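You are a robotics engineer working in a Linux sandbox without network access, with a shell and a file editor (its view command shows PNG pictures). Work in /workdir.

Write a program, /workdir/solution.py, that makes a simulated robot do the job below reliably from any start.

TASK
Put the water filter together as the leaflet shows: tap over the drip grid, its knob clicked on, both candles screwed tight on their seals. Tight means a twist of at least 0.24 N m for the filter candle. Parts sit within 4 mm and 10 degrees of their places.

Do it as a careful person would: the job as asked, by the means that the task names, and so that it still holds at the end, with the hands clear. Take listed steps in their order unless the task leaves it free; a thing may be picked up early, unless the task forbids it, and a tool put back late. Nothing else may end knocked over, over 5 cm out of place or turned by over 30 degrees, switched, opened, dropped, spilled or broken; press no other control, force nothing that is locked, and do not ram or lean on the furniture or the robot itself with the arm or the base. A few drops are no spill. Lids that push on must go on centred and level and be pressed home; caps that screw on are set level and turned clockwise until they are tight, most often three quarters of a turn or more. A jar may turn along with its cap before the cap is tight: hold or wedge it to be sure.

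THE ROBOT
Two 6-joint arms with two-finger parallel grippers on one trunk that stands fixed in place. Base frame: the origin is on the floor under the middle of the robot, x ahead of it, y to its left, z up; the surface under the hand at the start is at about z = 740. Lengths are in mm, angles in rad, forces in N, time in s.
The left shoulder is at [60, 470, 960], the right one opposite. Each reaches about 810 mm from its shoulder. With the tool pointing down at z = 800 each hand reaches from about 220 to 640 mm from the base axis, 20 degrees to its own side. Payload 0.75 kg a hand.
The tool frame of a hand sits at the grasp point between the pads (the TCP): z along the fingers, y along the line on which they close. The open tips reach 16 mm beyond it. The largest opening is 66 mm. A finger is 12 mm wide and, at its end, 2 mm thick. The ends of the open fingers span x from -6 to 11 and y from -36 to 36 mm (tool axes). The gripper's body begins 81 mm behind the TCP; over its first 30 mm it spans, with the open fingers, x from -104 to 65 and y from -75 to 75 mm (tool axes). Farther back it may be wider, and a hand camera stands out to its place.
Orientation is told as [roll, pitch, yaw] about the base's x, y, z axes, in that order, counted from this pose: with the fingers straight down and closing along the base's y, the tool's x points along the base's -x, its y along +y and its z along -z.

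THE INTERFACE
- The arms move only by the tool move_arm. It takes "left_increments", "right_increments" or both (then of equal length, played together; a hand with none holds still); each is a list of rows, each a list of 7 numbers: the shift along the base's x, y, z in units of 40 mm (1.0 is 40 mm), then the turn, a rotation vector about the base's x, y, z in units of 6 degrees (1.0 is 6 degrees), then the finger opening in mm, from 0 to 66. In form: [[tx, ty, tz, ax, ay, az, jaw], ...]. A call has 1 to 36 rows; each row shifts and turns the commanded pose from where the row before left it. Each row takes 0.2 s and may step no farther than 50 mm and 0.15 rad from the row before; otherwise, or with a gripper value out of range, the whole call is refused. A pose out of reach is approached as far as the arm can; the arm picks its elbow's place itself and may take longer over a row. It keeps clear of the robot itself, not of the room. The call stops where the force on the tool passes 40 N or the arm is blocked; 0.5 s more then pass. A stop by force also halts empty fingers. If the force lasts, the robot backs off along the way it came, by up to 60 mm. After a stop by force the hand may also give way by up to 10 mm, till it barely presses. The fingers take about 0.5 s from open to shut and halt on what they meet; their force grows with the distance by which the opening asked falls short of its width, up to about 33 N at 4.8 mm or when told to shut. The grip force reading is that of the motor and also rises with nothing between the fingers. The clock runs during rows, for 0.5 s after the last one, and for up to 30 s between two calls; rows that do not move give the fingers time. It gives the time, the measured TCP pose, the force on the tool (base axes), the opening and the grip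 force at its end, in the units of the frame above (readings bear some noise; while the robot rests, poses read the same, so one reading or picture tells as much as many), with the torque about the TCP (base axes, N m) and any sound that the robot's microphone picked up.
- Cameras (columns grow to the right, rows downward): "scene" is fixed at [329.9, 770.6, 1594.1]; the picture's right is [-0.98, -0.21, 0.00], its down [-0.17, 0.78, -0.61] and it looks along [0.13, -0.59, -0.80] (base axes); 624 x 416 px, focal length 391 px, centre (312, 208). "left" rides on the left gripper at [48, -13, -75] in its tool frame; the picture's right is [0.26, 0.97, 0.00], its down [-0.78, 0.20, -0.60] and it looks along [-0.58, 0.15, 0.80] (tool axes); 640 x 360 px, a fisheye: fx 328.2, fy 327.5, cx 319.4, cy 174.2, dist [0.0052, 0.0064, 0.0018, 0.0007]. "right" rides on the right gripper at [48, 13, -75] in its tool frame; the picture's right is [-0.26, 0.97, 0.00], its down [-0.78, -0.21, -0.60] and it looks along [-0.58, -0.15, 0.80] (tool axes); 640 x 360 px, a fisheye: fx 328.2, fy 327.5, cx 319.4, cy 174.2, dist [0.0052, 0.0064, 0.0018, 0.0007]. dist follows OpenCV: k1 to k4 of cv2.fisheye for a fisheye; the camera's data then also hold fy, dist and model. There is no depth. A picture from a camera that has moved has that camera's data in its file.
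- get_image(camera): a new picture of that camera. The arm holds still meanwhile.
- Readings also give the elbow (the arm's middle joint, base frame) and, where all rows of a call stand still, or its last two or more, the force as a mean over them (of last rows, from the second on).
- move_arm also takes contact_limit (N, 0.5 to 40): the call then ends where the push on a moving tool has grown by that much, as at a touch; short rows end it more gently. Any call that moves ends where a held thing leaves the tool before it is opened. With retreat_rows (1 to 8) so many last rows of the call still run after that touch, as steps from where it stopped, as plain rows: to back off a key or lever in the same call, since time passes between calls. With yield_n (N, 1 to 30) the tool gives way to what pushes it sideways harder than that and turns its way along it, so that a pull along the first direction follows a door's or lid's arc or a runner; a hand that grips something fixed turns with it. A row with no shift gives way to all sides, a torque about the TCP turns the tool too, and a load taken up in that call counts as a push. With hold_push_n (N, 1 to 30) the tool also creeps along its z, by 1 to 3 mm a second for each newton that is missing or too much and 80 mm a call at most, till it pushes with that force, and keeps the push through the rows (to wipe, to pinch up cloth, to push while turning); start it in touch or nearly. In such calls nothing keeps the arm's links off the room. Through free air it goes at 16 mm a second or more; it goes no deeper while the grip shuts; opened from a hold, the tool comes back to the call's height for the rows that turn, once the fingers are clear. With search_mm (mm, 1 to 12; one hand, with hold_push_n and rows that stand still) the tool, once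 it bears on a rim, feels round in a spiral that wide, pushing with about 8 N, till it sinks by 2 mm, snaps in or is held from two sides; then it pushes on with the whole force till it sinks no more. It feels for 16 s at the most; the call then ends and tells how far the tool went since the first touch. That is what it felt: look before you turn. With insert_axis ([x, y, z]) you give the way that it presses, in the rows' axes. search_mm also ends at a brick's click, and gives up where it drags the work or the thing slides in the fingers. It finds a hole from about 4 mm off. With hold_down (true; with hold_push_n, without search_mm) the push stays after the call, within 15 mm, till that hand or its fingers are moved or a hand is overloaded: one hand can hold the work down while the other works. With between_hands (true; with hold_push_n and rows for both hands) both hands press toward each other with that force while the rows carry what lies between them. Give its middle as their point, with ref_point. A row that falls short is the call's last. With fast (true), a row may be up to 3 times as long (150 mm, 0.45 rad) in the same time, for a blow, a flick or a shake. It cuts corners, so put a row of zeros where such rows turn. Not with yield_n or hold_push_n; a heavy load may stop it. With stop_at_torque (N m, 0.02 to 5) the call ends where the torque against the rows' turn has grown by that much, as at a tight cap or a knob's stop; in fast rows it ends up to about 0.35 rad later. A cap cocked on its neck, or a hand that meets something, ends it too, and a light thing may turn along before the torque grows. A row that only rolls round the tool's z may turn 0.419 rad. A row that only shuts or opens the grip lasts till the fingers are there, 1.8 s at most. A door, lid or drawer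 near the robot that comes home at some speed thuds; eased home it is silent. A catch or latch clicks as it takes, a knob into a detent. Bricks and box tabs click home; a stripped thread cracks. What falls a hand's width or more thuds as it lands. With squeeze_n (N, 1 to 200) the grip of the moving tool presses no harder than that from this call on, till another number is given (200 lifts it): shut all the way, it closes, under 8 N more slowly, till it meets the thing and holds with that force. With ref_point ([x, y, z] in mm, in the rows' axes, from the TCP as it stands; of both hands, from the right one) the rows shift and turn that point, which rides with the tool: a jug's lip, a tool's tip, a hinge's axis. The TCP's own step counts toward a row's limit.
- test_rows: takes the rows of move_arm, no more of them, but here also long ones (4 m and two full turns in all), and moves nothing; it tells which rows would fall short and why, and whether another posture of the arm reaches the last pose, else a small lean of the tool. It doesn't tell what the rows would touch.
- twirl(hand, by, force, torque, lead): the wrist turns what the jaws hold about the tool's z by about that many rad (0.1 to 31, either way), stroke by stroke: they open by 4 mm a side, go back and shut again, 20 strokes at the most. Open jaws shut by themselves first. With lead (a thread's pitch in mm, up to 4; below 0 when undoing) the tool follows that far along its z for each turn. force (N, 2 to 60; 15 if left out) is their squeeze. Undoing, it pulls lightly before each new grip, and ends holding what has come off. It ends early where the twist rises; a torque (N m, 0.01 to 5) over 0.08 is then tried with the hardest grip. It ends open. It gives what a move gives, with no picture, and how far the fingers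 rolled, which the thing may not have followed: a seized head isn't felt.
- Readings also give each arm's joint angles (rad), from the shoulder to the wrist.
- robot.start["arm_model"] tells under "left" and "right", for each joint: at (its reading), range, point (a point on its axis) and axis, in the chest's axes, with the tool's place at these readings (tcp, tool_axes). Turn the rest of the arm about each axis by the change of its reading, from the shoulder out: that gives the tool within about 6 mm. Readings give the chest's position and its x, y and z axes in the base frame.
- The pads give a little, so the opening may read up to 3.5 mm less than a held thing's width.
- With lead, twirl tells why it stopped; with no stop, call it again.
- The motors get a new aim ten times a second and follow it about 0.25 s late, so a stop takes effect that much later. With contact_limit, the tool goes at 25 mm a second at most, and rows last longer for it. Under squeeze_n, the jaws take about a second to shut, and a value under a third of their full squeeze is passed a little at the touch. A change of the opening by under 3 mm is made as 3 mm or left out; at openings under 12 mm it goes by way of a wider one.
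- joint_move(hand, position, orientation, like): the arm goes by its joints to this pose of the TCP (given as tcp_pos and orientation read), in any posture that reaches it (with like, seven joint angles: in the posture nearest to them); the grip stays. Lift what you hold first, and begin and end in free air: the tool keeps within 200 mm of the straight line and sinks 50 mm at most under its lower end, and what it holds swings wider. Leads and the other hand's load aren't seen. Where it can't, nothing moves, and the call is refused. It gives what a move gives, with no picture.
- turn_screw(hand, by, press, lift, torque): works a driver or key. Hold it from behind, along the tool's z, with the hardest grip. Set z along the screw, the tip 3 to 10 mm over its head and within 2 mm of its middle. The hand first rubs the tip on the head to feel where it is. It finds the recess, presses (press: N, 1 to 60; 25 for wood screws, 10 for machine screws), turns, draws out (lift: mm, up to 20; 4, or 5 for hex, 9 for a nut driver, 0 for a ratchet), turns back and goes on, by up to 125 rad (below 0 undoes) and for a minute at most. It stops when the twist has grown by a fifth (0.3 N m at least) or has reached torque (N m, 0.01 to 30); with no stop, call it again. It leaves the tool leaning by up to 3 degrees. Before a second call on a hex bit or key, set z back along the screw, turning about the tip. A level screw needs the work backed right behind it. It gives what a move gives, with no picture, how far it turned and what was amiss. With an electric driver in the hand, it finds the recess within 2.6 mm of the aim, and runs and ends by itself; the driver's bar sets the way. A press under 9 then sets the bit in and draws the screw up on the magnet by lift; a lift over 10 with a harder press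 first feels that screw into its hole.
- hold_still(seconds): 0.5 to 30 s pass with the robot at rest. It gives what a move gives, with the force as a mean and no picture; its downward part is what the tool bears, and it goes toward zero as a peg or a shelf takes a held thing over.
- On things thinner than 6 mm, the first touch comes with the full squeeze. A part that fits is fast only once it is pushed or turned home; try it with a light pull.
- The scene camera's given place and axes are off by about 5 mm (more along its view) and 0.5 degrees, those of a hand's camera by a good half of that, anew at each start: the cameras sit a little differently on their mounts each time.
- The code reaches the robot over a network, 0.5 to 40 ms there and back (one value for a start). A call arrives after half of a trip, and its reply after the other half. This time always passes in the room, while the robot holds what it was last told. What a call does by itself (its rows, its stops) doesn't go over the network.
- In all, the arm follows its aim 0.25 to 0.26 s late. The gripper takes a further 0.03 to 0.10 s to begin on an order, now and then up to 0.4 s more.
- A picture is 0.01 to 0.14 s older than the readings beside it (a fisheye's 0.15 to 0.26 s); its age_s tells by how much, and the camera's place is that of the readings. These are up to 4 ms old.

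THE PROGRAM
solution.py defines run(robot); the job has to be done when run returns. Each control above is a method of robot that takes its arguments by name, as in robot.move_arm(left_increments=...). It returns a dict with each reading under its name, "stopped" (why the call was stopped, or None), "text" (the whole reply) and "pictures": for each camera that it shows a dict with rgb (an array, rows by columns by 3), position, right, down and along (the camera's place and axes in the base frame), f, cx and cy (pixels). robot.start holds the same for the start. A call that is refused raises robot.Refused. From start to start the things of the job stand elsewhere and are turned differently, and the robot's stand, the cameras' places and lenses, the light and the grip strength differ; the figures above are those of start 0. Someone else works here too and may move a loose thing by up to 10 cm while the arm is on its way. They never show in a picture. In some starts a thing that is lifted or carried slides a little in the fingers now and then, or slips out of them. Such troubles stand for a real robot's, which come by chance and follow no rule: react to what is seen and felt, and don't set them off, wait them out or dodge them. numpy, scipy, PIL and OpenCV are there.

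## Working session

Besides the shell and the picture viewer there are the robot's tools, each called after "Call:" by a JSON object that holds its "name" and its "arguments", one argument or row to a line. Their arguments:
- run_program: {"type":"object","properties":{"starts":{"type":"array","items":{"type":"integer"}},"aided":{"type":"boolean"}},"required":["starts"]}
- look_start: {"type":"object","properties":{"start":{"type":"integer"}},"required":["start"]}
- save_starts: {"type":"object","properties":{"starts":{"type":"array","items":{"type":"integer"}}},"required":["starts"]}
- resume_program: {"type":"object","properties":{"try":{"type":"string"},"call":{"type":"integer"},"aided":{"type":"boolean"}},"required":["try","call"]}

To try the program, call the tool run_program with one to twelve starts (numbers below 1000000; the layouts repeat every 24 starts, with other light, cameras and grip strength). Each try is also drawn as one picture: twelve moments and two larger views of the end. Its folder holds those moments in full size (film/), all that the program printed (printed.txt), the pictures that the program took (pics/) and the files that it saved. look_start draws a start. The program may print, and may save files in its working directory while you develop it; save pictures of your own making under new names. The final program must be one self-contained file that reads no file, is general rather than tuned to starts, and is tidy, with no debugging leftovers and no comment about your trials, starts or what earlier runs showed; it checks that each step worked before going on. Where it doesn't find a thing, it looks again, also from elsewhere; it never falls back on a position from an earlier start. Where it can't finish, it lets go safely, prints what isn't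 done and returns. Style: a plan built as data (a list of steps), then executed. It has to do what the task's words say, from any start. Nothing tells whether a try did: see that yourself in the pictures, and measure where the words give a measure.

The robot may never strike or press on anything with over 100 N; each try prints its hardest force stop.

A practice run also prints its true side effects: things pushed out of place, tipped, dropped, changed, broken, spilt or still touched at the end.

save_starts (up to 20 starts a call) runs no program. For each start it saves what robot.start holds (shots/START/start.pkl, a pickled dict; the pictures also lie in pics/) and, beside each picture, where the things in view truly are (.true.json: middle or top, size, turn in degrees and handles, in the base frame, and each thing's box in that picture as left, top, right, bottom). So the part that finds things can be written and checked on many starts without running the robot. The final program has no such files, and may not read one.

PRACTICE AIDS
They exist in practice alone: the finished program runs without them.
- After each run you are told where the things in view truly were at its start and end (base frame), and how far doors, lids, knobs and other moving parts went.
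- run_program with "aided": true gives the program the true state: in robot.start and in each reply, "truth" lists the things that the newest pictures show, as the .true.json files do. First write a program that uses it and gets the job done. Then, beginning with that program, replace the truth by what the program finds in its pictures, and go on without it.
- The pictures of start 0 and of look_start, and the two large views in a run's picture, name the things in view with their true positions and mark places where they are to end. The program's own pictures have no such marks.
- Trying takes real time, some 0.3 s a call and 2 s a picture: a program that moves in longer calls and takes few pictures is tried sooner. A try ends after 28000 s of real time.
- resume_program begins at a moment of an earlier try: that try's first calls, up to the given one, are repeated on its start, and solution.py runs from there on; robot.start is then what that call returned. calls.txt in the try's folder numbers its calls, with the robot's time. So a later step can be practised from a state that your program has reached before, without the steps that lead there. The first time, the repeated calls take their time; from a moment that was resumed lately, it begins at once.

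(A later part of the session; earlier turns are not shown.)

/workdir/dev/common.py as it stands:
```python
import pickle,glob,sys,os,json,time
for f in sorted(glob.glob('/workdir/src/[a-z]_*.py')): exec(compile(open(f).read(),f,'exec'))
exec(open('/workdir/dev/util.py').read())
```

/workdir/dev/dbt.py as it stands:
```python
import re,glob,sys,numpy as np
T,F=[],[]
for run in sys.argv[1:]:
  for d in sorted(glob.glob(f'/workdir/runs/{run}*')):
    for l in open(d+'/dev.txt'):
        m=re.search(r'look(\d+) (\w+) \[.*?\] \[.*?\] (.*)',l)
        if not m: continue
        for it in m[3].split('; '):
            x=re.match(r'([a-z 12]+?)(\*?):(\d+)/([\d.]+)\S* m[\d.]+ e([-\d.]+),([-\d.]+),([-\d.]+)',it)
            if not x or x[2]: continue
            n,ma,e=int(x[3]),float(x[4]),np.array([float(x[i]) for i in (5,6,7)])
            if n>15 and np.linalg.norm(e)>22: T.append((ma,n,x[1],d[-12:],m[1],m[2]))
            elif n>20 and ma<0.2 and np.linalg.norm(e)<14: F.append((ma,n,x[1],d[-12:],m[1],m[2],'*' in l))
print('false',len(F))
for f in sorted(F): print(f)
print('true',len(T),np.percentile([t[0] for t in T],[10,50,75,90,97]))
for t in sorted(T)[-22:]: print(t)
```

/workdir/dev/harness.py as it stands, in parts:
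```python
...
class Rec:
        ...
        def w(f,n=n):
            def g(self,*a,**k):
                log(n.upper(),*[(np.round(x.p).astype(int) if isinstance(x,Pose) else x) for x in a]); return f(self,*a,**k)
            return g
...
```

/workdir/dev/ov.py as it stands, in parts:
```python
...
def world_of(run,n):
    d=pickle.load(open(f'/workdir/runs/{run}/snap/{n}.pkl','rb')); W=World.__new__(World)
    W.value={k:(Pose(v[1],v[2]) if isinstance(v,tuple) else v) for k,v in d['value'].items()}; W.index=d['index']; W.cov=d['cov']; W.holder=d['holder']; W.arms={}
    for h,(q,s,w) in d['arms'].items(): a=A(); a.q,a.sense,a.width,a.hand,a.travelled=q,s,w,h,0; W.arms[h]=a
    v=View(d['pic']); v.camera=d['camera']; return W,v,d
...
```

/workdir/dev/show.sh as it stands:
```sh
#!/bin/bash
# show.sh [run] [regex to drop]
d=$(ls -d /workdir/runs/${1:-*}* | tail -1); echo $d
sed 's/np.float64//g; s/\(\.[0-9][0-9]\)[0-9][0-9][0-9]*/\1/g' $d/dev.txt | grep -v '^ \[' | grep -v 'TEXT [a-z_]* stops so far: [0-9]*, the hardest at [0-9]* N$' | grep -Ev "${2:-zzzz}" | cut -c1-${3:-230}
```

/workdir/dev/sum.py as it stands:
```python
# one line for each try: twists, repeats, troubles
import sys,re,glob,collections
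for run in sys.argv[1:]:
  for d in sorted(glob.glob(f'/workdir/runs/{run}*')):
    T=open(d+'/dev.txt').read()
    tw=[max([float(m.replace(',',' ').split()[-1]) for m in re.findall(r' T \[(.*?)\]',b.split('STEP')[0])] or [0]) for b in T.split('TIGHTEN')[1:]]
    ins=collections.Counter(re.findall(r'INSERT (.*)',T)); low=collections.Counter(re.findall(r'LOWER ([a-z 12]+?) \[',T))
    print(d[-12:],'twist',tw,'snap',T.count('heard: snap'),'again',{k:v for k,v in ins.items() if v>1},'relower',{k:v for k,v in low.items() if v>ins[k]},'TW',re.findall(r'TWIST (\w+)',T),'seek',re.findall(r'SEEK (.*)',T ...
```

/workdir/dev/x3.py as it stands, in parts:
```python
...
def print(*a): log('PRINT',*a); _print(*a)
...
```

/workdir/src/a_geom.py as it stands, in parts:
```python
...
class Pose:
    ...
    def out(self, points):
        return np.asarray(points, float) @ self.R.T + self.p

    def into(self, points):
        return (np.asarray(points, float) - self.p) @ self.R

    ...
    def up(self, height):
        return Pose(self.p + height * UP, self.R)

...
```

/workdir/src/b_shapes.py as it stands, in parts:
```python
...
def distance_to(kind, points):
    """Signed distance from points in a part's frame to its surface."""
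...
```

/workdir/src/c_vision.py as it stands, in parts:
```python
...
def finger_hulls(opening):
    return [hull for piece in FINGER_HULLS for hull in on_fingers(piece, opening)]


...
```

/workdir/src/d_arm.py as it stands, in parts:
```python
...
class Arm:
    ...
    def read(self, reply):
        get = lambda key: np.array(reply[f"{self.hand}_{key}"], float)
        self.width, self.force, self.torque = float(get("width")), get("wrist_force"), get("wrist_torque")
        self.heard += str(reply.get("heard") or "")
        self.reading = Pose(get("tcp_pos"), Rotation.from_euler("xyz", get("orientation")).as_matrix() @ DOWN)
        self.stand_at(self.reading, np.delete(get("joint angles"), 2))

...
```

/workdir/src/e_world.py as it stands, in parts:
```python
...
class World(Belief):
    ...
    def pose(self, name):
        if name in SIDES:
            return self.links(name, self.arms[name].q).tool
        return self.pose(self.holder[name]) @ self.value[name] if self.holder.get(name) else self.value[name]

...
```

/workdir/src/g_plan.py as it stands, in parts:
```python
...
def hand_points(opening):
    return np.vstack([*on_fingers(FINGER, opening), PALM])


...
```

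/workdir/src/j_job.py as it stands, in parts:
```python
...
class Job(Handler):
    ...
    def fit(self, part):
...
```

```bash
cd /workdir && sed -i "s/for b in T.split('TIGHTEN')\[1:\]\]/for b in re.split(r'STEP \\\\d+ screw',T)[1:]]/" dev/sum.py && python3 dev/sum.py 025 030 031 | cut -c1-220; dev/show.sh 031_start308 'roll' 260 | sed -n '/STEP 3/,/STEP 5/p' | sed -n '/offered/,$p' | grep -v "TRUE filter stand" | head -50
```

```text
025_start113 twist [0.62, 0.45] snap 1 again {'cartridge': 3} relower {} TW [] seek ["['seal 2']"] heard {'thud'}
025_start116 twist [0.45, 0.54] snap 1 again {} relower {} TW [] seek ["['lid']"] heard set()
025_start117 twist [0.45, 0.44] snap 1 again {'tap tank': 2} relower {'grid': 2, 'cage': 2} TW [] seek [] heard set()
025_start118 twist [0.52, 0.45] snap 1 again {} relower {} TW [] seek [] heard set()
025_start119 twist [0.47, 0.48] snap 1 again {'dish': 2, 'candle 2': 2} relower {} TW [] seek ["['stand', 'knob', 'seal 2']", "['candle 1', 'candle 2']", "['dish']", "['candle 2']"] heard set()
025_start120 twist [0.54, 0.43] snap 1 again {} relower {} TW [] seek [] heard set()
025_start121 twist [0.44, 0.6] snap 1 again {} relower {'grid': 2, 'cartridge': 2} TW [] seek [] heard set()
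025_start122 twist [0.58, 0.44] snap 1 again {} relower {} TW [] seek ["['candle 2']"] heard set()
025_start123 twist [0.49, 0.44] snap 1 again {} relower {'tap tank': 2, 'knob': 3} TW [] seek [] heard set()
025_start124 twist [0.49, 0.45] snap 1 again {} relower {'knob': 2} TW [] seek [] heard set()
025_start127 twist [0.53, 0.44] snap 1 again {'grid': 2} relower {'cartridge': 2} TW [] seek ["['grid']"] heard set()
025_start128 twist [0.5, 0.58] snap 1 again {} relower {'tap tank': 2} TW [] seek ["['lid']"] heard set()
030_start200 twist [0.44, 0.45] snap 1 again {} relower {} TW [] seek ["['seal 2']"] heard set()
030_start201 twist [0.5, 0.46] snap 1 again {} relower {} TW ['candle'] seek [] heard set()
030_start202 twist [0.49, 0.53] snap 1 again {} relower {} TW [] seek [] heard set()
030_start203 twist [0.44, 0.58] snap 1 again {} relower {} TW [] seek ["['candle 2']"] heard set()
030_start204 twist [0.44, 0.46] snap 1 again {} relower {} TW [] seek [] heard set()
030_start205 twist [0.56, 0.45] snap 1 again {} relower {} TW ['tap'] seek ["['tap tank']"] heard set()
030_start206 twist [] snap 0 again {} relower {} TW [] seek ["['candle 2', 'lid']", "['candle 2']", "['candle 2']", "['candle 2']", "['candle 2']", "['candle 2']", "['candle 2']"] heard {'crash'}
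030_start207 twist [0.48, 0.56] snap 1 again {'tap tank': 3} relower {'cartridge': 3} TW [] seek ["['cage']"] heard set()
030_start208 twist [0.63, 0.47] snap 1 again {} relower {} TW [] seek [] heard set()
030_start209 twist [0.59, 0.44] snap 1 again {'candle 1': 2} relower {} TW [] seek ["['candle 1']"] heard set()
030_start210 twist [0.55, 0.57] snap 1 again {} relower {} TW [] seek [] heard set()
030_start211 twist [0.54, 0.47] snap 1 again {} relower {} TW [] seek [] heard set()
031_start206 twist [0.52, 0.48] snap 1 again {} relower {} TW [] seek ["['candle 1']"] heard set()
031_start301 twist [0.5, 0.43] snap 1 again {} relower {} TW [] seek [] heard set()
031_start302 twist [0.56, 0.45] snap 1 again {} relower {'dish': 2} TW [] seek ["['cage']"] heard set()
031_start303 twist [0.53, 0.46] snap 1 again {} relower {} TW [] seek [] heard set()
031_start304 twist [0.45, 0.48] snap 1 again {} relower {'grid': 2} TW ['tap'] seek ["['candle 2']"] heard set()
031_start305 twist [0.5, 0.46] snap 1 again {} relower {'tap tank': 2, 'cartridge': 2} TW ['tap'] seek [] heard set()
031_start306 twist [0.6, 0.56] snap 1 again {'grid': 2, 'dish': 2} relower {} TW [] seek ["['grid']"] heard set()
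031_start307 twist [0.58, 0.51] snap 1 again {} relower {} TW [] seek [] heard set()
031_start308 twist [0.62, 0.54] snap 1 again {'tap tank': 2} relower {} TW ['tap'] seek [] heard set()
031_start309 twist [0.56, 0.53] snap 1 again {} relower {'cartridge': 2} TW [] seek ["['cage']"] heard set()
031_start310 twist [0.44, 0.65] snap 1 again {} relower {'cartridge': 3} TW [] seek [] heard set()
031_start311 twist [0.47, 0.51] snap 1 again {'tap tank': 2} relower {} TW [] seek [] heard set()
 753 #197 offered [ 0.9 18.7]
 753 #197 LOWER tap tank [[-0.99 -0.17  0.  ]
 760 #198   mv l 26 [ 294 -134  915] err [-0.8 -1.7  4.6] [ 2 -6  0  2 -6 -3] F [  9 -20   0] w 3.6 push 
 760 #198 lowered [3.3 3. ]
 760 #198 LEAVE tap tank
 763 #200   mv l 7 [ 292 -135  966] err [-0.3  0.4 -3.8] [ 0  4  4  1 -1 -2] F [-2  7 -4] w 10.7  
 763 #200 STUDY tap tank left
 765 #201   mv l 9 [ 280  -16 1016] err [ 0.5 -2.3  0.6] [  2   6 -11  -4   1   6] F [  6 -12   5] w 65.8  
 770 #202   look68 left [ 0.3  0.1 -0.5] [1. 1. 1.] tap tank:384/0.58/a24 m7.5 e0.4,1.9,1.4 y-0.4 t3.4/4; stand:244/0.45 m2.2 e2.6,2.0,0.3 y-2.7
 770 #202 FAULT tap tank 3.32 [6.2 5.4] tilt 0.060 yaw -2.7
 770 #202    TRUE tap tank [350.0, -137.0, 865.0] -102.0 4 [797.0, 933.0]
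 770 #202 FAULT tap tank 3.32 [6.2 5.4] tilt 0.060 yaw -2.7
 770 #202    TRUE tap tank [350.0, -137.0, 865.0] -102.0 4 [797.0, 933.0]
 770 #202 INSERT tap tank
 778 #203   mv l 27 [ 219  688 1010] err [ 0.6 -0.2  2.8] [ 2 -9 -1  1 -2 -1] F [-3 -2  1] w 65.8  
 779 #204 PICK tap tank Grasp(hand='right', bearing=2.61, side=-1, lean=0)
 783 #205   mv r 16 [304 -97 960] err [ 0.7  1.2 -0. ] [ 0  3 -5  0  0 -1] F [4 7 3] w 20.5  
 788 #206   look69 right [ 0.  -0.   0.3] [ 1. -1.  1.] tap tank:212/0.42 m1.0 e0.1,2.6,2.0 y-0.1 t3.6/4; stand:208/0.31 m0.4 e3.0,2.1,0.3 y-2.7
 791 #207   look70 s [-0.2  0.1 -0.2] [-0. -0. -0.] stand:95/0.53/a11 m0.2 e2.8,2.0,0.3 y-2.2; tap tank:92/0.49/a13 m0.1 e0.1,2.5,2.1 y0.0 t3.6/4; grid:11/0.58 m1.4 e3.8,5.9,0.1
 793 #208   mv r 4 [302 -97 939] err [-0.1 -1.6 -0.5] [-1 -2  5 -2  0 -2] F [-3 -6 -6] w 20.5  
 795 #209   mv r 1 [303 -96 940] err [0.7 0.  1.5] [-1 -2 -2 -1  1 -2] F [-3 -5 -2] w 20.5  
 796 #210   mv r 5 [302 -98 912] err [ 0.5 -0.7 -1.1] [-2  4 -2  0  4 -3] F [4 7 1] w 20.5  
 800 #212   mv r 4 [303 -98 934] err [ 1.4 -0.7 -1.5] [-1  2  2 -6 -5  1] F [ 1 -1 -6] w 3.2  
 803 #213   look71 right [-0.3  0.1  0.1] [-0.  1. -0.] stand:203/0.26 m0.2 e3.0,1.9,0.3 y-2.2; tap tank*:114/0.53 m3.8 e0.2,2.9,-0.0 y1.6 t1.1/1
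 805 #214   mv r 3 [ 303 -100  942] err [ 1.7  0.3 -0.3] [-1  3 -3 -4 -2 -1] F [ 2  3 -4] w 3.2  
 808 #215   look72 right [ 0.2 -0.1  0.2] [ 0. -0. -0.] stand:204/0.30 m0.1 e3.1,1.8,0.3 y-2.2; tap tank*:117/0.55 m0.5 e0.6,3.3,1.2 y1.5; grid:7/0.06 m0.1 e4.1,5.8,0.0
 810 #216   mv r 3 [ 302 -101  927] err [-0.9 -0.1  2.7] [ 2 -9  4 -1 -2  2] F [ 0  1 -4] w 3.2  
 813 #217   look73 right [ 0.4 -0.   0.7] [ 1. -2. -0.] stand:209/0.29 m0.1 e3.1,1.8,0.3 y-2.2; tap tank*:116/0.55 m0.3 e0.4,2.1,1.2 y1.2 t0.3/1; grid:11/0.04 m0.1 e4.1,5.8,0.0
 815 #218   mv r 2 [ 302 -101  924] err [-0.1 -0.2  1.3] [ 1 -2 -2 -2  4  1] F [ 0  0 -3] w 3.2  
 817 #219   mv r 1 [ 303 -100  925] err [ 1.2  0.2 -0.8] [ 0  3 -1 -5 -2  2] F [ 3  6 -2] w 3.2  
 818 #220   mv r 1 [ 303 -100  925] err [-0.  -1.  -1.7] [ 0  3  2 -3  1  5] F [ 2  1 -5] w 3.2  
 820 #221   mv r 1 [ 302 -101  924] err [-1.4 -0.8 -0.9] [ 1 -2  5  2 -1  0] F [-3 -5 -7] w 3.2  
 820 #221 offered [ 2.  12.5]
 820 #221 LOWER tap tank [[-0.99 -0.17  0.  ]
 827 #222   mv r 26 [ 302 -101  908] err [0.  1.  3.6] [ 2 -6 -4 -2  4  3] F [ 8 12 -2] w 3.2 push 
 827 #222 lowered [1.5 1.8]
 827 #222 LEAVE tap tank
 830 #224   mv r 7 [302 -99 958] err [-0.6  0.6 -0.7] [ 1  0  2  2 -3  1] F [-2 -1 -1] w 11.3  
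 830 #224 STUDY tap tank right
 832 #225   mv r 9 [ 286 -171 1043] err [-0.5  2.2 -0.2] [ 2  2 -3  5 -4  2] F [-1  1 -2] w 66.0  
 835 #226   look74 right [ 0.5 -0.3 -0.1] [ 0. -1. -1.] tap tank:413/0.50/a31 m2.6 e0.9,2.3,1.0 y0.3; stand:321/0.43 m1.9 e1.3,1.4,0.3 y-1.1; grid:32/0.61 m3.8 e1.8,2.8,0.0
 835 #226 FAULT tap tank 0.23 [0.6 0.8] tilt 0.003 yaw -2.6
 835 #226    TRUE tap tank [347.0, -136.0, 861.0] -101.0 0 [802.0, 920.0]
 835 #226 === STATE 226 before step 4
 835 #226 STEP 4 turn the tap true over the grid clock 
 837 #227   look75 s [-0.   0.  -0.1] [-0. -0. -0.] tap tank:130/0.50/a14 m0.4 e0.9,2.0,0.3 y0.4; stand:98/0.56/a12 m0.1 e1.2,1.3,0.4 y-0.9; grid:11/0.76 m0.4 e1.6,2.5,0.1
 837 #227 STUDY tap tank right
 838 #228   mv r 1 [ 284 -173 1044] err [0.8 1.  0.6] [-1  2 -5  1 -1  0] F [4 8 6] w 66.0  
 843 #229   look76 right [ 0.1 -0.2  0. ] [ 0. -0.  0.] tap tank:415/0.50/a28 m0.2 e0.7,2.1,0.4 y0.3; stand:321/0.45 m0.4 e0.8,1.4,0.4 y-0.6; grid:32/0.67 m0.8 e1.2,1.8,0.1
 843 #229 TWIST tap tank right 0.05
```

```bash
cd /workdir && cat src/b_shapes.py | sed -n 1,60p; dev/show.sh 031_start310 'look' 200 | sed -n '/STEP 8/,/STEP 9/p' | sed -n '/offered/,$p' | head -30
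```

```text
# ---------------------------------------------------------------- the parts' shapes

BLUE, WHITE, GREY, BLACK = (45, 80, 140), (195, 190, 180), (140, 143, 148), (36, 36, 36)
RED, ORANGE, WOOD = (160, 38, 32), (175, 62, 35), (175, 145, 98)
ICE, GLASS, HAZE = (135, 155, 168), (195, 195, 188), (118, 124, 132)

# A solid of revolution. Its profile lists (radius, height, shows as a crease) from the top outward and down.
# A hazy one shows no edges but hides what is behind it; a clear one does neither.
Solid = namedtuple("Solid", "colour profile at look", defaults=((0.0, 0.0), "opaque"))

TAP, STUD = 128.3, 42.0
STUD_PROFILE = [(0, 41.4, 0), (4.6, 41.4, 0), (7.3, 36, 0), (7.3, 11, 1), (0, 11, 0)]

# A part's frame has its origin in the middle of its foot, and x towards its tray, tap or stud.
SHAPES = {
    "stand": [
        Solid(BLUE, [(0, 59, 0), (91, 59, 1), (91, 70, 1), (94, 70, 1), (94, 1, 1), (0, 1, 0)]),
        Solid(BLUE, [(0, 4.2, 0), (31.3, 4.2, 1), (31.3, 14.2, 1), (34.6, 14.2, 1), (34.6, 1, 1), (0, 1, 0)], (TAP, 0))],
    "grid": [Solid(GREY, [(0, 17, 0), (29.8, 17, 1), (29.8, 1, 1), (0, 1, 0)])],
    "tap tank": [
        Solid(ICE, [(85, 113, 1), (85, 117, 1), (88.4, 117, 1), (88.4, 113, 1), (85, 113, 0)]),
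        Solid(WHITE, [(0, 57.5, 0), (3.6, 57.5, 0), (5, 55, 0), (5, 47.2, 0), (12, 47.2, 1), (12, 23.5, 1),
                      (6, 23.5, 0), (6, 6, 1), (0, 6, 0)], (TAP, 0)),
        Solid(WHITE, [(0, 33.2, 0), (3, 33.2, 0), (4.4, 30.6, 0), (4.4, 18, 0), (0, 18, 0)]),
        Solid(ICE, [(0, 4, 0), (85, 4, 0), (85, 113, 0), (88, 113, 0), (88, 0, 0), (0, 0, 0)], look="clear")],
    "knob": [Solid(RED, [(0, 16, 0), (13, 16, 1), (13, 1, 1), (0, 1, 0)])],
    "cage": [Solid(WHITE, [(0, 66.8, 0), (6.9, 66.8, 1), (6.9, 32.6, 0), (29, 32.6, 1), (29, 1, 1), (0, 1, 0)])],
    "dish": [Solid(BLUE, [(24.3, 0.5, 1), (24.3, 15.8, 1), (28, 15.8, 1), (28, 12.3, 0), (82.6, 12.3, 1), (82.6, 31.2, 1),
                          (89.6, 31.2, 1), (89.6, 7.6, 1), (82.2, 7.6, 0), (82.2, 0.5, 0), (24.3, 0.5, 0)])],
    "cartridge": [Solid(BLACK, [(0, 49, 0), (26.8, 49, 1), (26.8, 43.8, 1), (22.7, 43.8, 0), (22.7, 1, 0), (0, 1, 0)])],
    "candle tank": [
        Solid(GLASS, [(85, 91.3, 1), (85, 95, 1), (88.6, 95, 1), (88.6, 91.3, 1), (85, 91.3, 0)]),
        Solid(BLUE, STUD_PROFILE, (STUD, 0)),
        Solid(BLUE, STUD_PROFILE, (-STUD, 0)),
        Solid(GLASS, [(85, 0, 0), (85, 91, 0), (88, 91, 0), (88, 0, 0), (85, 0, 0)], look="clear"),
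        Solid(HAZE, [(0, 10.5, 0), (83, 10.5, 0), (83, 0, 0), (0, 0, 0)], look="hazy")],
    "seal": [Solid(ORANGE, [(8.7, 0.5, 1), (8.7, 9, 1), (16.9, 9, 1), (16.9, 0.5, 1), (8.7, 0.5, 0)])],
    "candle": [
        Solid(WHITE, [(0, 71.1, 0), (14, 71.1, 0), (18, 68.9, 0), (21.2, 65.4, 0), (24.6, 60.2, 0), (24.6, 9.7, 0),
                      (0, 9.7, 0)]),
        Solid(BLUE, [(24.6, 9.7, 1), (27, 9.7, 0), (27, 1, 1), (0, 1, 0)])],
    "lid": [Solid(BLUE, [(0, 44.8, 0), (14, 44.8, 1), (14, 19.3, 1), (88, 13.2, 0), (89.9, 11.6, 0), (89.9, 9.8, 1),
                         (83.9, 9.8, 0), (83.9, 1, 0), (0, 1, 0)])],
}
RADIUS = {kind: max(c[0] for s in shape for c in s.profile) for kind, shape in SHAPES.items()}
EXTENT = {kind: max(abs(s.at[0]) + c[0] for s in shape for c in s.profile) for kind, shape in SHAPES.items()}
HEIGHT = {kind: max(c[1] for s in shape for c in s.profile) for kind, shape in SHAPES.items()}


def kind_of(part):
    return part.rstrip(" 12")


def hull_points(kind):
    """Points that stake out a part's surface."""
    points = []
    for solid in SHAPES[kind]:
        rz = np.array(solid.profile, float)[:, :2]
1008 #306 offered [ 0.9 47.5]
1008 #306 LOWER cartridge [[ 1.  0.  0.]
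1016 #307   mv l 10 [ 374 -132  949] err [ 1.  -1.6 25.7] [  1 -30 -13  -3   1  -2] F [  6 -14   5] w 52.4 push 
1016 #307 lowered [ 4.3 34. ]
1018 #308   mv l 3 [ 375 -133  989] err [ 0.6 -0.2  1.5] [-1 -3  2  1 -5 -3] F [  6 -14   3] w 52.4  
1021 #309   mv l 3 [ 372 -128 1005] err [-0.3 -0.3  5.2] [ -1  -3 -10   6   5   2] F [  6 -11   4] w 52.4  
1028 #311   mv l 4 [ 375 -133  992] err [ 0.5 -0.3 -3.9] [ 1  3  7 -6 -8  2] F [ 4 -6 -3] w 52.4  
1035 #313   mv l 1 [ 375 -132  989] err [-1.5 -0.3 -3.7] [ 0 -1 12  7 -8  0] F [ 13 -26   5] w 52.4  
1036 #314   mv l 2 [ 375 -132  989] err [0.5 1.3 0.3] [-1 -1  0 -2  6 -2] F [-6 14 -8] w 52.4  
1038 #315   mv l 1 [ 375 -132  989] err [ 0.8 -0.3  0.5] [ 0 -2  4 -5 -8  0] F [ 2 -1 -4] w 52.4  
1039 #316   mv l 1 [ 375 -132  989] err [ 0.3  0.4 -0.6] [ 0  1 -1 -2  2  0] F [ 11 -21   4] w 52.4  
1039 #316 offered [ 0.7 47. ]
1039 #316 LOWER cartridge [[ 1.  0.  0.]
1047 #317   mv l 10 [ 376 -133  949] err [ 1.6 -1.5  9.2] [  0  -4 -17  -4   5   2] F [ 2 -1  6] w 52.4 push 
1047 #317 lowered [ 3.2 17.4]
1050 #318   mv l 3 [ 377 -134  974] err [-0.4  0.1 -2.3] [-1  1  4  6 -3 -6] F [-3  4 -5] w 52.4  
1053 #319   mv l 5 [ 375 -132 1006] err [0.7 0.6 1.9] [-2 -2 -2  2  2 -4] F [  5 -10   1] w 52.4  
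1058 #321   mv l 4 [ 375 -132  991] err [ 0.3 -0.  -0.7] [-1  1  1  3 -2 -2] F [ 10 -21   5] w 52.4  
1063 #323   mv l 1 [ 375 -132  989] err [0.  0.4 4.4] [-1 -5 -4  2  5 -1] F [ 0  0 -4] w 52.4  
1065 #324   mv l 2 [ 375 -132  989] err [-0.5  0.6  2.3] [ 0 -4  0  3  4 -1] F [-4  6 -3] w 52.4  
1066 #325   mv l 1 [ 375 -132  989] err [ 0.4 -0.3  2.2] [ 0  1 -7 -1  4 -2] F [-9 18 -7] w 52.4  
1067 #326   mv l 1 [ 375 -132  989] err [ 1.2 -0.8  2. ] [ 0 -1 -1 -4 -8 -1] F [ 10 -17   5] w 52.4  
1067 #326 offered [ 2.  50.1]
1067 #326 LOWER cartridge [[ 1.  0.  0.]
1075 #327   mv l 11 [ 376 -133  949] err [ 1.  -0.9  2.6] [-1  1 -8  0  1  5] F [0 2 4] w 52.4 push 
1075 #327 lowered [ 1.6 10.7]
1075 #327 LEAVE cartridge
1080 #329   mv l 6 [ 376 -133  996] err [ 0.3  1.1 -4.5] [-1  1 10  1 -4  2] F [  8 -15   4] w 62.4  
1080 #329 STUDY cartridge left
1083 #330 FAULT cartridge 0.23 [0.9 0.3] tilt 0.014 yaw -178.1
```

```bash
cd /workdir && dev/show.sh 031_start206 'roll|  mv ' 300 | grep -B8 -A9 "PRINT" | head -70; python3 dev/dbt.py 031 | head -30
```

```text
 491 #106   look39 right [-0.6  0.6  1.3] [ 2. -2.  2.] cage*:112/0.73 m0.5 e2.9,3.2,-1.0; stand:8/0.86 m0.0 e3.3,3.1,0.2 y-0.5
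 491 #106 SET_DOWN cage [ 343 -340  740]
 502 #108   look40 right [-1.5  0.1 -0. ] [-1.  2.  5.] cage*:112/0.73 m0.2 e1.7,3.2,-0.8 t0.5/1
 506 #109   look41 s [0.1 0.1 0.1] [ 0.  0. -0.] stand:77/0.58 m0.0 e3.3,3.1,0.2 y-0.5; cage*:7/0.82 m0.0 e1.8,3.2,-0.8 t0.5/1; grid:4/0.71 m0.0 e3.1,3.7,-0.2
 516 #113   look42 right [-0.2 -0.1 -0. ] [-1.  1.  0.] cage:134/0.76 m1.0 e1.8,3.3,0.0; lid:31/0.39 m0.1 e2.6,2.8,-0.0
 530 #115 PICK candle 1 Grasp(hand='left', bearing=3.66, side=1, lean=0)
 539 #118   look43 left [ 0.  -0.1 -0.4] [-1. -1.  1.] candle 1:117/0.73 m0.9 e2.2,2.6,0.2; stand:102/0.67 m0.0 e3.3,3.1,0.2 y-0.5; lid:25/0.16 m0.1 e2.6,2.8,-0.0
 541 #119   look44 s [0.  0.  0.1] [0. 0. 0.] stand:91/0.59/a11 m0.0 e3.3,3.1,0.2 y-0.5; grid:10/0.65 m0.0 e3.1,3.6,-0.2
 541 #119 PRINT Trouble in 'draw the stand within reach of both hands': the lid is not where it was
 541 #119 EMPTY_HANDS
 556 #126   look45 s [-0. -0.  0.] [ 0. -0. -0.] stand:78/0.58 m0.0 e3.3,3.1,0.2 y-0.5; grid:5/0.77 m0.0 e3.0,3.6,-0.2
 563 #126 PICK candle 1 Grasp(hand='left', bearing=3.66, side=1, lean=0)
 573 #129   look46 left [-0.5 -0.7 -0.4] [-2. -0.  1.] stand:101/0.63 m0.1 e3.3,3.1,0.3 y-0.5; lid:26/0.24 m0.0 e2.6,2.8,0.0
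 575 #130   look47 s [0.  0.  0.1] [ 0.  0. -0.] stand:91/0.59/a12 m0.0 e3.3,3.1,0.3 y-0.5; grid:10/0.65 m0.0 e3.0,3.6,-0.2
 585 #136   look48 left [-0.1  0.5  0.2] [1. 1. 1.] candle 1*:145/0.76 m0.7 e1.5,3.6,0.6; stand:78/0.72 m0.0 e3.3,3.1,0.3 y-0.5; lid:22/0.17 m0.0 e2.6,2.7,0.0
 585 #136 SET_DOWN candle 1 [282   4 740]
 594 #138   look49 left [0.4 0.6 0.3] [ 1. -0.  1.] candle 1*:153/0.74 m0.2 e2.4,3.0,2.8
 598 #139   look50 s [0.1 0.  0.1] [-0.  0.  0.] stand:92/0.58/a10 m0.0 e3.3,3.1,0.3 y-0.5; candle 1*:13/0.75 m0.0 e2.3,3.0,2.8; grid:10/0.63 m0.0 e3.0,3.6,-0.2
--
 880 #230   look78 right [ 0.3 -0.2  0.5] [ 0. -1. -0.] seal 2*:126/0.72 m0.7 e2.7,3.4,-1.7; stand:75/0.72/a48 m0.0 e3.3,2.8,0.3 y-0.5; grid:16/0.77 m0.1 e3.0,3.1,-0.4
 880 #230 SET_DOWN seal 2 [ 514 -364  740]
 894 #233   look79 right [-0.6 -0.8 -1.2] [-1.  5. -1.] seal 2*:127/0.71 m0.3 e2.4,3.0,-1.2 t0.7/1
 895 #234   look80 s [-0.1 -0.   0. ] [ 0. -0. -0.] stand:78/0.58 m0.0 e3.3,2.8,0.3 y-0.5; grid:4/0.76 m0.0 e3.0,3.1,-0.4
 906 #238   look81 right [-0.5 -0.2 -0.4] [-1.  2.  0.] seal 2:122/0.79 m1.1 e2.2,2.4,-0.0; candle 1:88/0.09 m0.1 e7.5,1.8,0.2
 920 #240 PICK lid Grasp(hand='left', bearing=3.66, side=1, lean=0.52)
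 930 #243   look82 left [0.8 0.2 0. ] [-0. -1.  1.] candle 1:42/0.25 m0.0 e7.5,1.8,0.2
 933 #244   look83 s [0.  0.  0.1] [0. 0. 0.] stand:92/0.59/a11 m0.0 e3.2,2.7,0.3 y-0.5; grid:10/0.64 m0.0 e3.0,3.1,-0.4
 933 #244 PRINT Trouble in 'draw the stand within reach of both hands': the candle 1 is not where it was
 933 #244 EMPTY_HANDS
 949 #252   look84 s [-0.1 -0.  -0. ] [ 0. -0.  0.] stand:78/0.59 m0.0 e3.3,2.7,0.3 y-0.5; grid:4/0.76 m0.0 e3.0,3.1,-0.4
 954 #252 PICK lid Grasp(hand='left', bearing=3.66, side=1, lean=0.52)
 966 #255   look85 left [ 0.7 -0.8  2.6] [-6. -4.  0.] candle 1:46/0.24 m0.0 e7.4,1.8,0.2
 968 #256   look86 s [0. 0. 0.] [-0.  0. -0.] stand:92/0.60/a12 m0.0 e3.3,2.7,0.3 y-0.5; grid:10/0.65 m0.0 e3.0,3.1,-0.4
 983 #265   look87 left [-0.1  0.3 -0.6] [ 2.  1. -0.] lid*:146/0.71 m2.8 e2.2,3.4,0.1; candle 1:29/0.29 m0.1 e7.4,1.8,0.2; candle tank:25/0.36 m0.0 e3.1,2.6,0.1
 983 #265 SET_DOWN lid [452 819 740]
1001 #268   look88 left [-0.7 -0.6 -1.2] [-2.  3. -2.] lid*:144/0.75 m0.2 e1.6,4.4,1.5 t0.8/1; dish:50/0.25 m0.0 e2.5,2.8,-0.3
1003 #269   look89 s [-0.1 -0.1 -0.1] [ 0. -0.  0.] stand:84/0.59 m0.0 e3.3,2.7,0.3 y-0.5; lid*:12/0.71 m0.0 e1.9,4.3,1.6 t0.7/1; grid:7/0.78 m0.0 e3.0,3.1,-0.4
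false 23
(0.02, 27, 'lid', '031_start308', '120', 'right', True)
(0.07, 43, 'dish', '031_start301', '109', 'right', True)
(0.07, 62, 'candle tank', '031_start206', '60', 'right', True)
(0.09, 57, 'candle 1', '031_start311', '16', 'left', True)
(0.09, 88, 'candle 1', '031_start206', '81', 'right', False)
(0.1, 23, 'tap tank', '031_start309', '77', 'left', False)
(0.12, 35, 'candle 1', '031_start206', '102', 'left', True)
(0.14, 21, 'cage', '031_start302', '173', 'right', False)
(0.14, 22, 'tap tank', '031_start304', '73', 'left', False)
(0.14, 23, 'tap tank', '031_start305', '68', 'left', False)
(0.14, 26, 'stand', '031_start309', '159', 'right', True)
(0.14, 35, 'candle tank', '031_start311', '81', 'left', True)
(0.16, 25, 'lid', '031_start206', '43', 'left', False)
(0.16, 31, 'dish', '031_start301', '27', 'left', True)
(0.17, 22, 'lid', '031_start206', '48', 'left', True)
(0.17, 22, 'tap tank', '031_start308', '102', 'left', False)
(0.18, 22, 'stand', '031_start301', '148', 'right', True)
(0.18, 32, 'candle tank', '031_start305', '72', 'left', True)
(0.18, 34, 'candle tank', '031_start309', '100', 'left', False)
(0.19, 22, 'candle tank', '031_start308', '165', 's', False)
(0.19, 27, 'stand', '031_start304', '29', 'left', True)
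(0.19, 84, 'stand', '031_start311', '67', 'left', True)
(0.19, 97, 'candle tank', '031_start301', '109', 'right', True)
true 13 [0.03   0.1    0.14   0.246  0.2664]
(0.02, 98, 'candle 2', '031_start304', '33', 'right')
(0.03, 98, 'candle 2', '031_start304', '34', 'right')
(0.03, 120, 'grid', '031_start306', '12', 'left')
(0.03, 121, 'grid', '031_start306', '13', 'left')
(0.08, 19, 'cage', '031_start309', '43', 'right')
```

```bash
cd /workdir && dev/show.sh 031_start206 'roll' 200 | sed -n '/#230 SET_DOWN seal 2/,/#240 PICK/p'; cat dev/ov.py; sed -n 60,80p src/b_shapes.py; grep -n "FINGER_HULLS\|PALM_HULLS" -A4 src/c_vision.py | head -50
```

```text
 880 #230 SET_DOWN seal 2 [ 514 -364  740]
 891 #232   mv r 38 [ 511 -366  775] err [-0.5 -0.7  0.5] [-2 -2  1  1  3  0] F [-4 -1 -1] w 32.6  
 894 #233   look79 right [-0.6 -0.8 -1.2] [-1.  5. -1.] seal 2*:127/0.71 m0.3 e2.4,3.0,-1.2 t0.7/1
 895 #234   look80 s [-0.1 -0.   0. ] [ 0. -0. -0.] stand:78/0.58 m0.0 e3.3,2.8,0.3 y-0.5; grid:4/0.76 m0.0 e3.0,3.1,-0.4
 899 #235   mv r 4 [ 512 -364  759] err [-0.1 -0.1 -1.4] [ 0  2  2  1 -6 -1] F [-5 -1  7] w 32.6 push 
 902 #237   mv r 6 [ 513 -364  804] err [ 2.   0.4 -1.8] [  1   9 -10  -2   2  -3] F [10  2 -1] w 42.6  
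 906 #238   look81 right [-0.5 -0.2 -0.4] [-1.  2.  0.] seal 2:122/0.79 m1.1 e2.2,2.4,-0.0; candle 1:88/0.09 m0.1 e7.5,1.8,0.2
 919 #239   mv r 24 [ 328 -473 1010] err [0.3 0.4 2.6] [ 2 -7 -2  0 -1  2] F [-2  0 -2] w 42.6  
 920 #240 PICK lid Grasp(hand='left', bearing=3.66, side=1, lean=0.52)
# ov.py run n [n...]: overlay of the belief after fitting on snapshot n
exec(open('/workdir/dev/common.py').read())
class A: pass
def world_of(run,n):
    d=pickle.load(open(f'/workdir/runs/{run}/snap/{n}.pkl','rb')); W=World.__new__(World)
    W.value={k:(Pose(v[1],v[2]) if isinstance(v,tuple) else v) for k,v in d['value'].items()}; W.index=d['index']; W.cov=d['cov']; W.holder=d['holder']; W.arms={}
    for h,(q,s,w) in d['arms'].items(): a=A(); a.q,a.sense,a.width,a.hand,a.travelled=q,s,w,h,0; W.arms[h]=a
    v=View(d['pic']); v.camera=d['camera']; return W,v,d
if __name__=='__main__':
    ims=[]
    for n in sys.argv[2:]:
        raw=n.endswith('r'); n=n.rstrip('r')
        W,v,d=world_of(sys.argv[1],n); seen=W.fit(v)
        print(n,{p:(round(s.samples),round(s.match,2)) for p,s in seen.items()})
        im=overlay(v,[] if raw else [(SHAPES[kind_of(p)],W.pose(p)) for p in W.parts],s=1.5,gain=1.4); im=cv2.resize(im,(960,540)); cv2.putText(im,n,(5,20),0,0.7,(0,255,255),2); ims.append(im)
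    if len(ims)%2 and len(ims)>1: ims.append(0*ims[0])
    cv2.imwrite('/tmp/ov.png',ims[0] if len(ims)==1 else np.vstack([np.hstack(ims[i:i+2]) for i in range(0,len(ims),2)]))
        rz = np.array(solid.profile, float)[:, :2]
        for a, b in zip(rz, rz[1:]):
            for r, z in np.linspace(a, b, int(np.linalg.norm(b - a) / 30) + 1, endpoint=False):
                t = np.linspace(0, 2 * np.pi, int(r / 3) + 1, endpoint=False)
                points.append(np.column_stack([solid.at[0] + r * np.cos(t), solid.at[1] + r * np.sin(t), z + 0 * t]))
    points = np.vstack(points)
    return points[np.unique(np.round(points / 9), axis=0, return_index=True)[1]]


def distance_to(kind, points):
    """Signed distance from points in a part's frame to its surface."""
    best = np.full(len(points), np.inf)
    for solid in SHAPES[kind]:
        a = np.array(solid.profile, float)[:, :2]
        run = np.roll(a, -1, 0) - a
        d = np.column_stack([np.hypot(*(points[:, :2] - solid.at).T) + 1e-6, points[:, 2]])[:, None] - a
        t = np.clip((d * run).sum(2) / ((run * run).sum(1) + 1e-9), 0, 1)
        crossed = ((d[..., 1] < 0) != (d[..., 1] < run[:, 1])) & (d[..., 0] < d[..., 1] * run[:, 0] / (run[:, 1] + 1e-9))
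        gap = np.linalg.norm(d - t[..., None] * run, axis=2).min(1)
        best = np.minimum(best, np.where(crossed.sum(1) % 2, -gap, gap))
    return best
200:FINGER_HULLS = [
201-    [(8.4, 0, 16), (-1.3, 0, 16), (8.4, 2.3, 16), (-21, 5.4, -38), (19.3, 5.4, -38), (19.3, 25.5, -38)],
202-    [(-21, 5.4, -38), (19, 5.4, -38), (19, 25.5, -38), (-35, 9, -76), (18, 9, -76), (18, 33, -76)],
203-    [(15.5 + 10.5 * np.cos(a), y, -50 + 10.5 * np.sin(a)) for a in np.arange(12) * np.pi / 6 for y in (6, 31)]]
204:PALM_HULLS = [[(x, y, z) for x in (-45, 65) for y in (-75, 75) for z in (-81, -135)],
205-              [(x, y, z) for x in (-115, -40) for y in (-35, 35) for z in (-75, -150)]]
206-
207-
208-def nominal_mount(side):
--
220:    return [hull for piece in FINGER_HULLS for hull in on_fingers(piece, opening)]
221-
222-
223-def limb_hull(a, b, radius):
224-    u = unit(np.cross(b - a, [0.3, 0.9, 0.1]))
```

```bash
cd /workdir && python3 dev/ov.py 031_start206 79r 81r
```

```text
79 {'seal 2': (127, np.float64(0.71)), 'candle 1': (87, np.float64(0.59)), 'candle tank': (42, np.float64(0.76)), 'cage': (6, np.float64(0.49))}
81 {'candle tank': (122, np.float64(0.65)), 'seal 2': (122, np.float64(0.79)), 'candle 1': (88, np.float64(0.09)), 'cage': (19, np.float64(0.62)), 'lid': (10, np.float64(0.82))}
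```

View /tmp/ov.png

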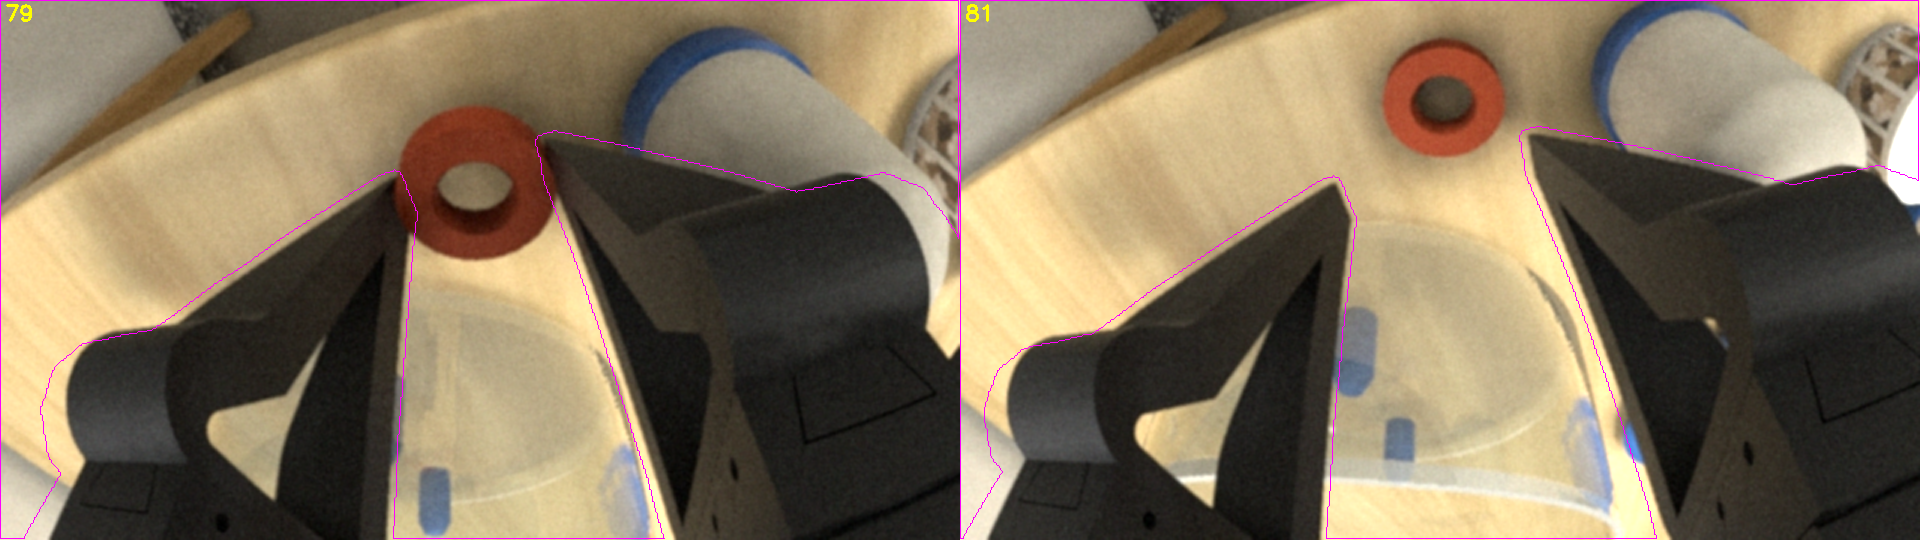

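```bash
cd /workdir && cat dev/common.py && cat > /tmp/c1.py <<'EOF'
exec(open('/workdir/dev/ov.py').read().split("if __name__")[0])
W,v,d=world_of('031_start206',79); W.fit(v)
T=W.pose('right'); C=W.pose('candle 1'); print(T.p,T.R.round(2),C.p)
for h in (0,-8,-17):
  for op in (32.6,42.6):
    P=T.up(h).out(hand_points(op)); dd=distance_to('candle',C.into(P)); i=dd.argmin(); print(h,op,dd[i].round(1),hand_points(op)[i])
# dense
for h in (0,-8,-17):
    best=[]
    for hull in finger_hulls(42.6):
        hull=np.array(hull,float); w=np.random.default_rng(0).dirichlet(np.ones(len(hull))*0.15,20000); Q=w@hull
        dd=distance_to('candle',C.into(T.up(h).out(Q))); best.append((dd.min().round(1),Q[dd.argmin()].round()))
    print(h,min(best,key=lambda b:b[0]))
EOF
OMP_NUM_THREADS=1 python3 /tmp/c1.py
```

```text
import pickle,glob,sys,os,json,time
for f in sorted(glob.glob('/workdir/src/[a-z]_*.py')): exec(compile(open(f).read(),f,'exec'))
exec(open('/workdir/dev/util.py').read())
[ 512.43 -364.2   775.33] [[-0.01 -1.   -0.01]
 [-0.99  0.01  0.12]
 [-0.12  0.01 -0.99]] [ 448.62 -355.12  740.24]
0 32.6 14.9 [ 17.48  37.93 -29.  ]
0 42.6 11.8 [ 17.48  42.93 -29.  ]
-8 32.6 14.8 [ 17.48  37.93 -29.  ]
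-8 42.6 11.7 [ 17.48  42.93 -29.  ]
-17 32.6 11.5 [ 15.5  47.3 -50. ]
-17 42.6 9.7 [ 15.5  52.3 -50. ]
0 (np.float64(7.9), array([  1.,  35., -28.]))
-8 (np.float64(5.9), array([ 11.,  52., -41.]))
-17 (np.float64(0.6), array([  7.,  52., -45.]))
```

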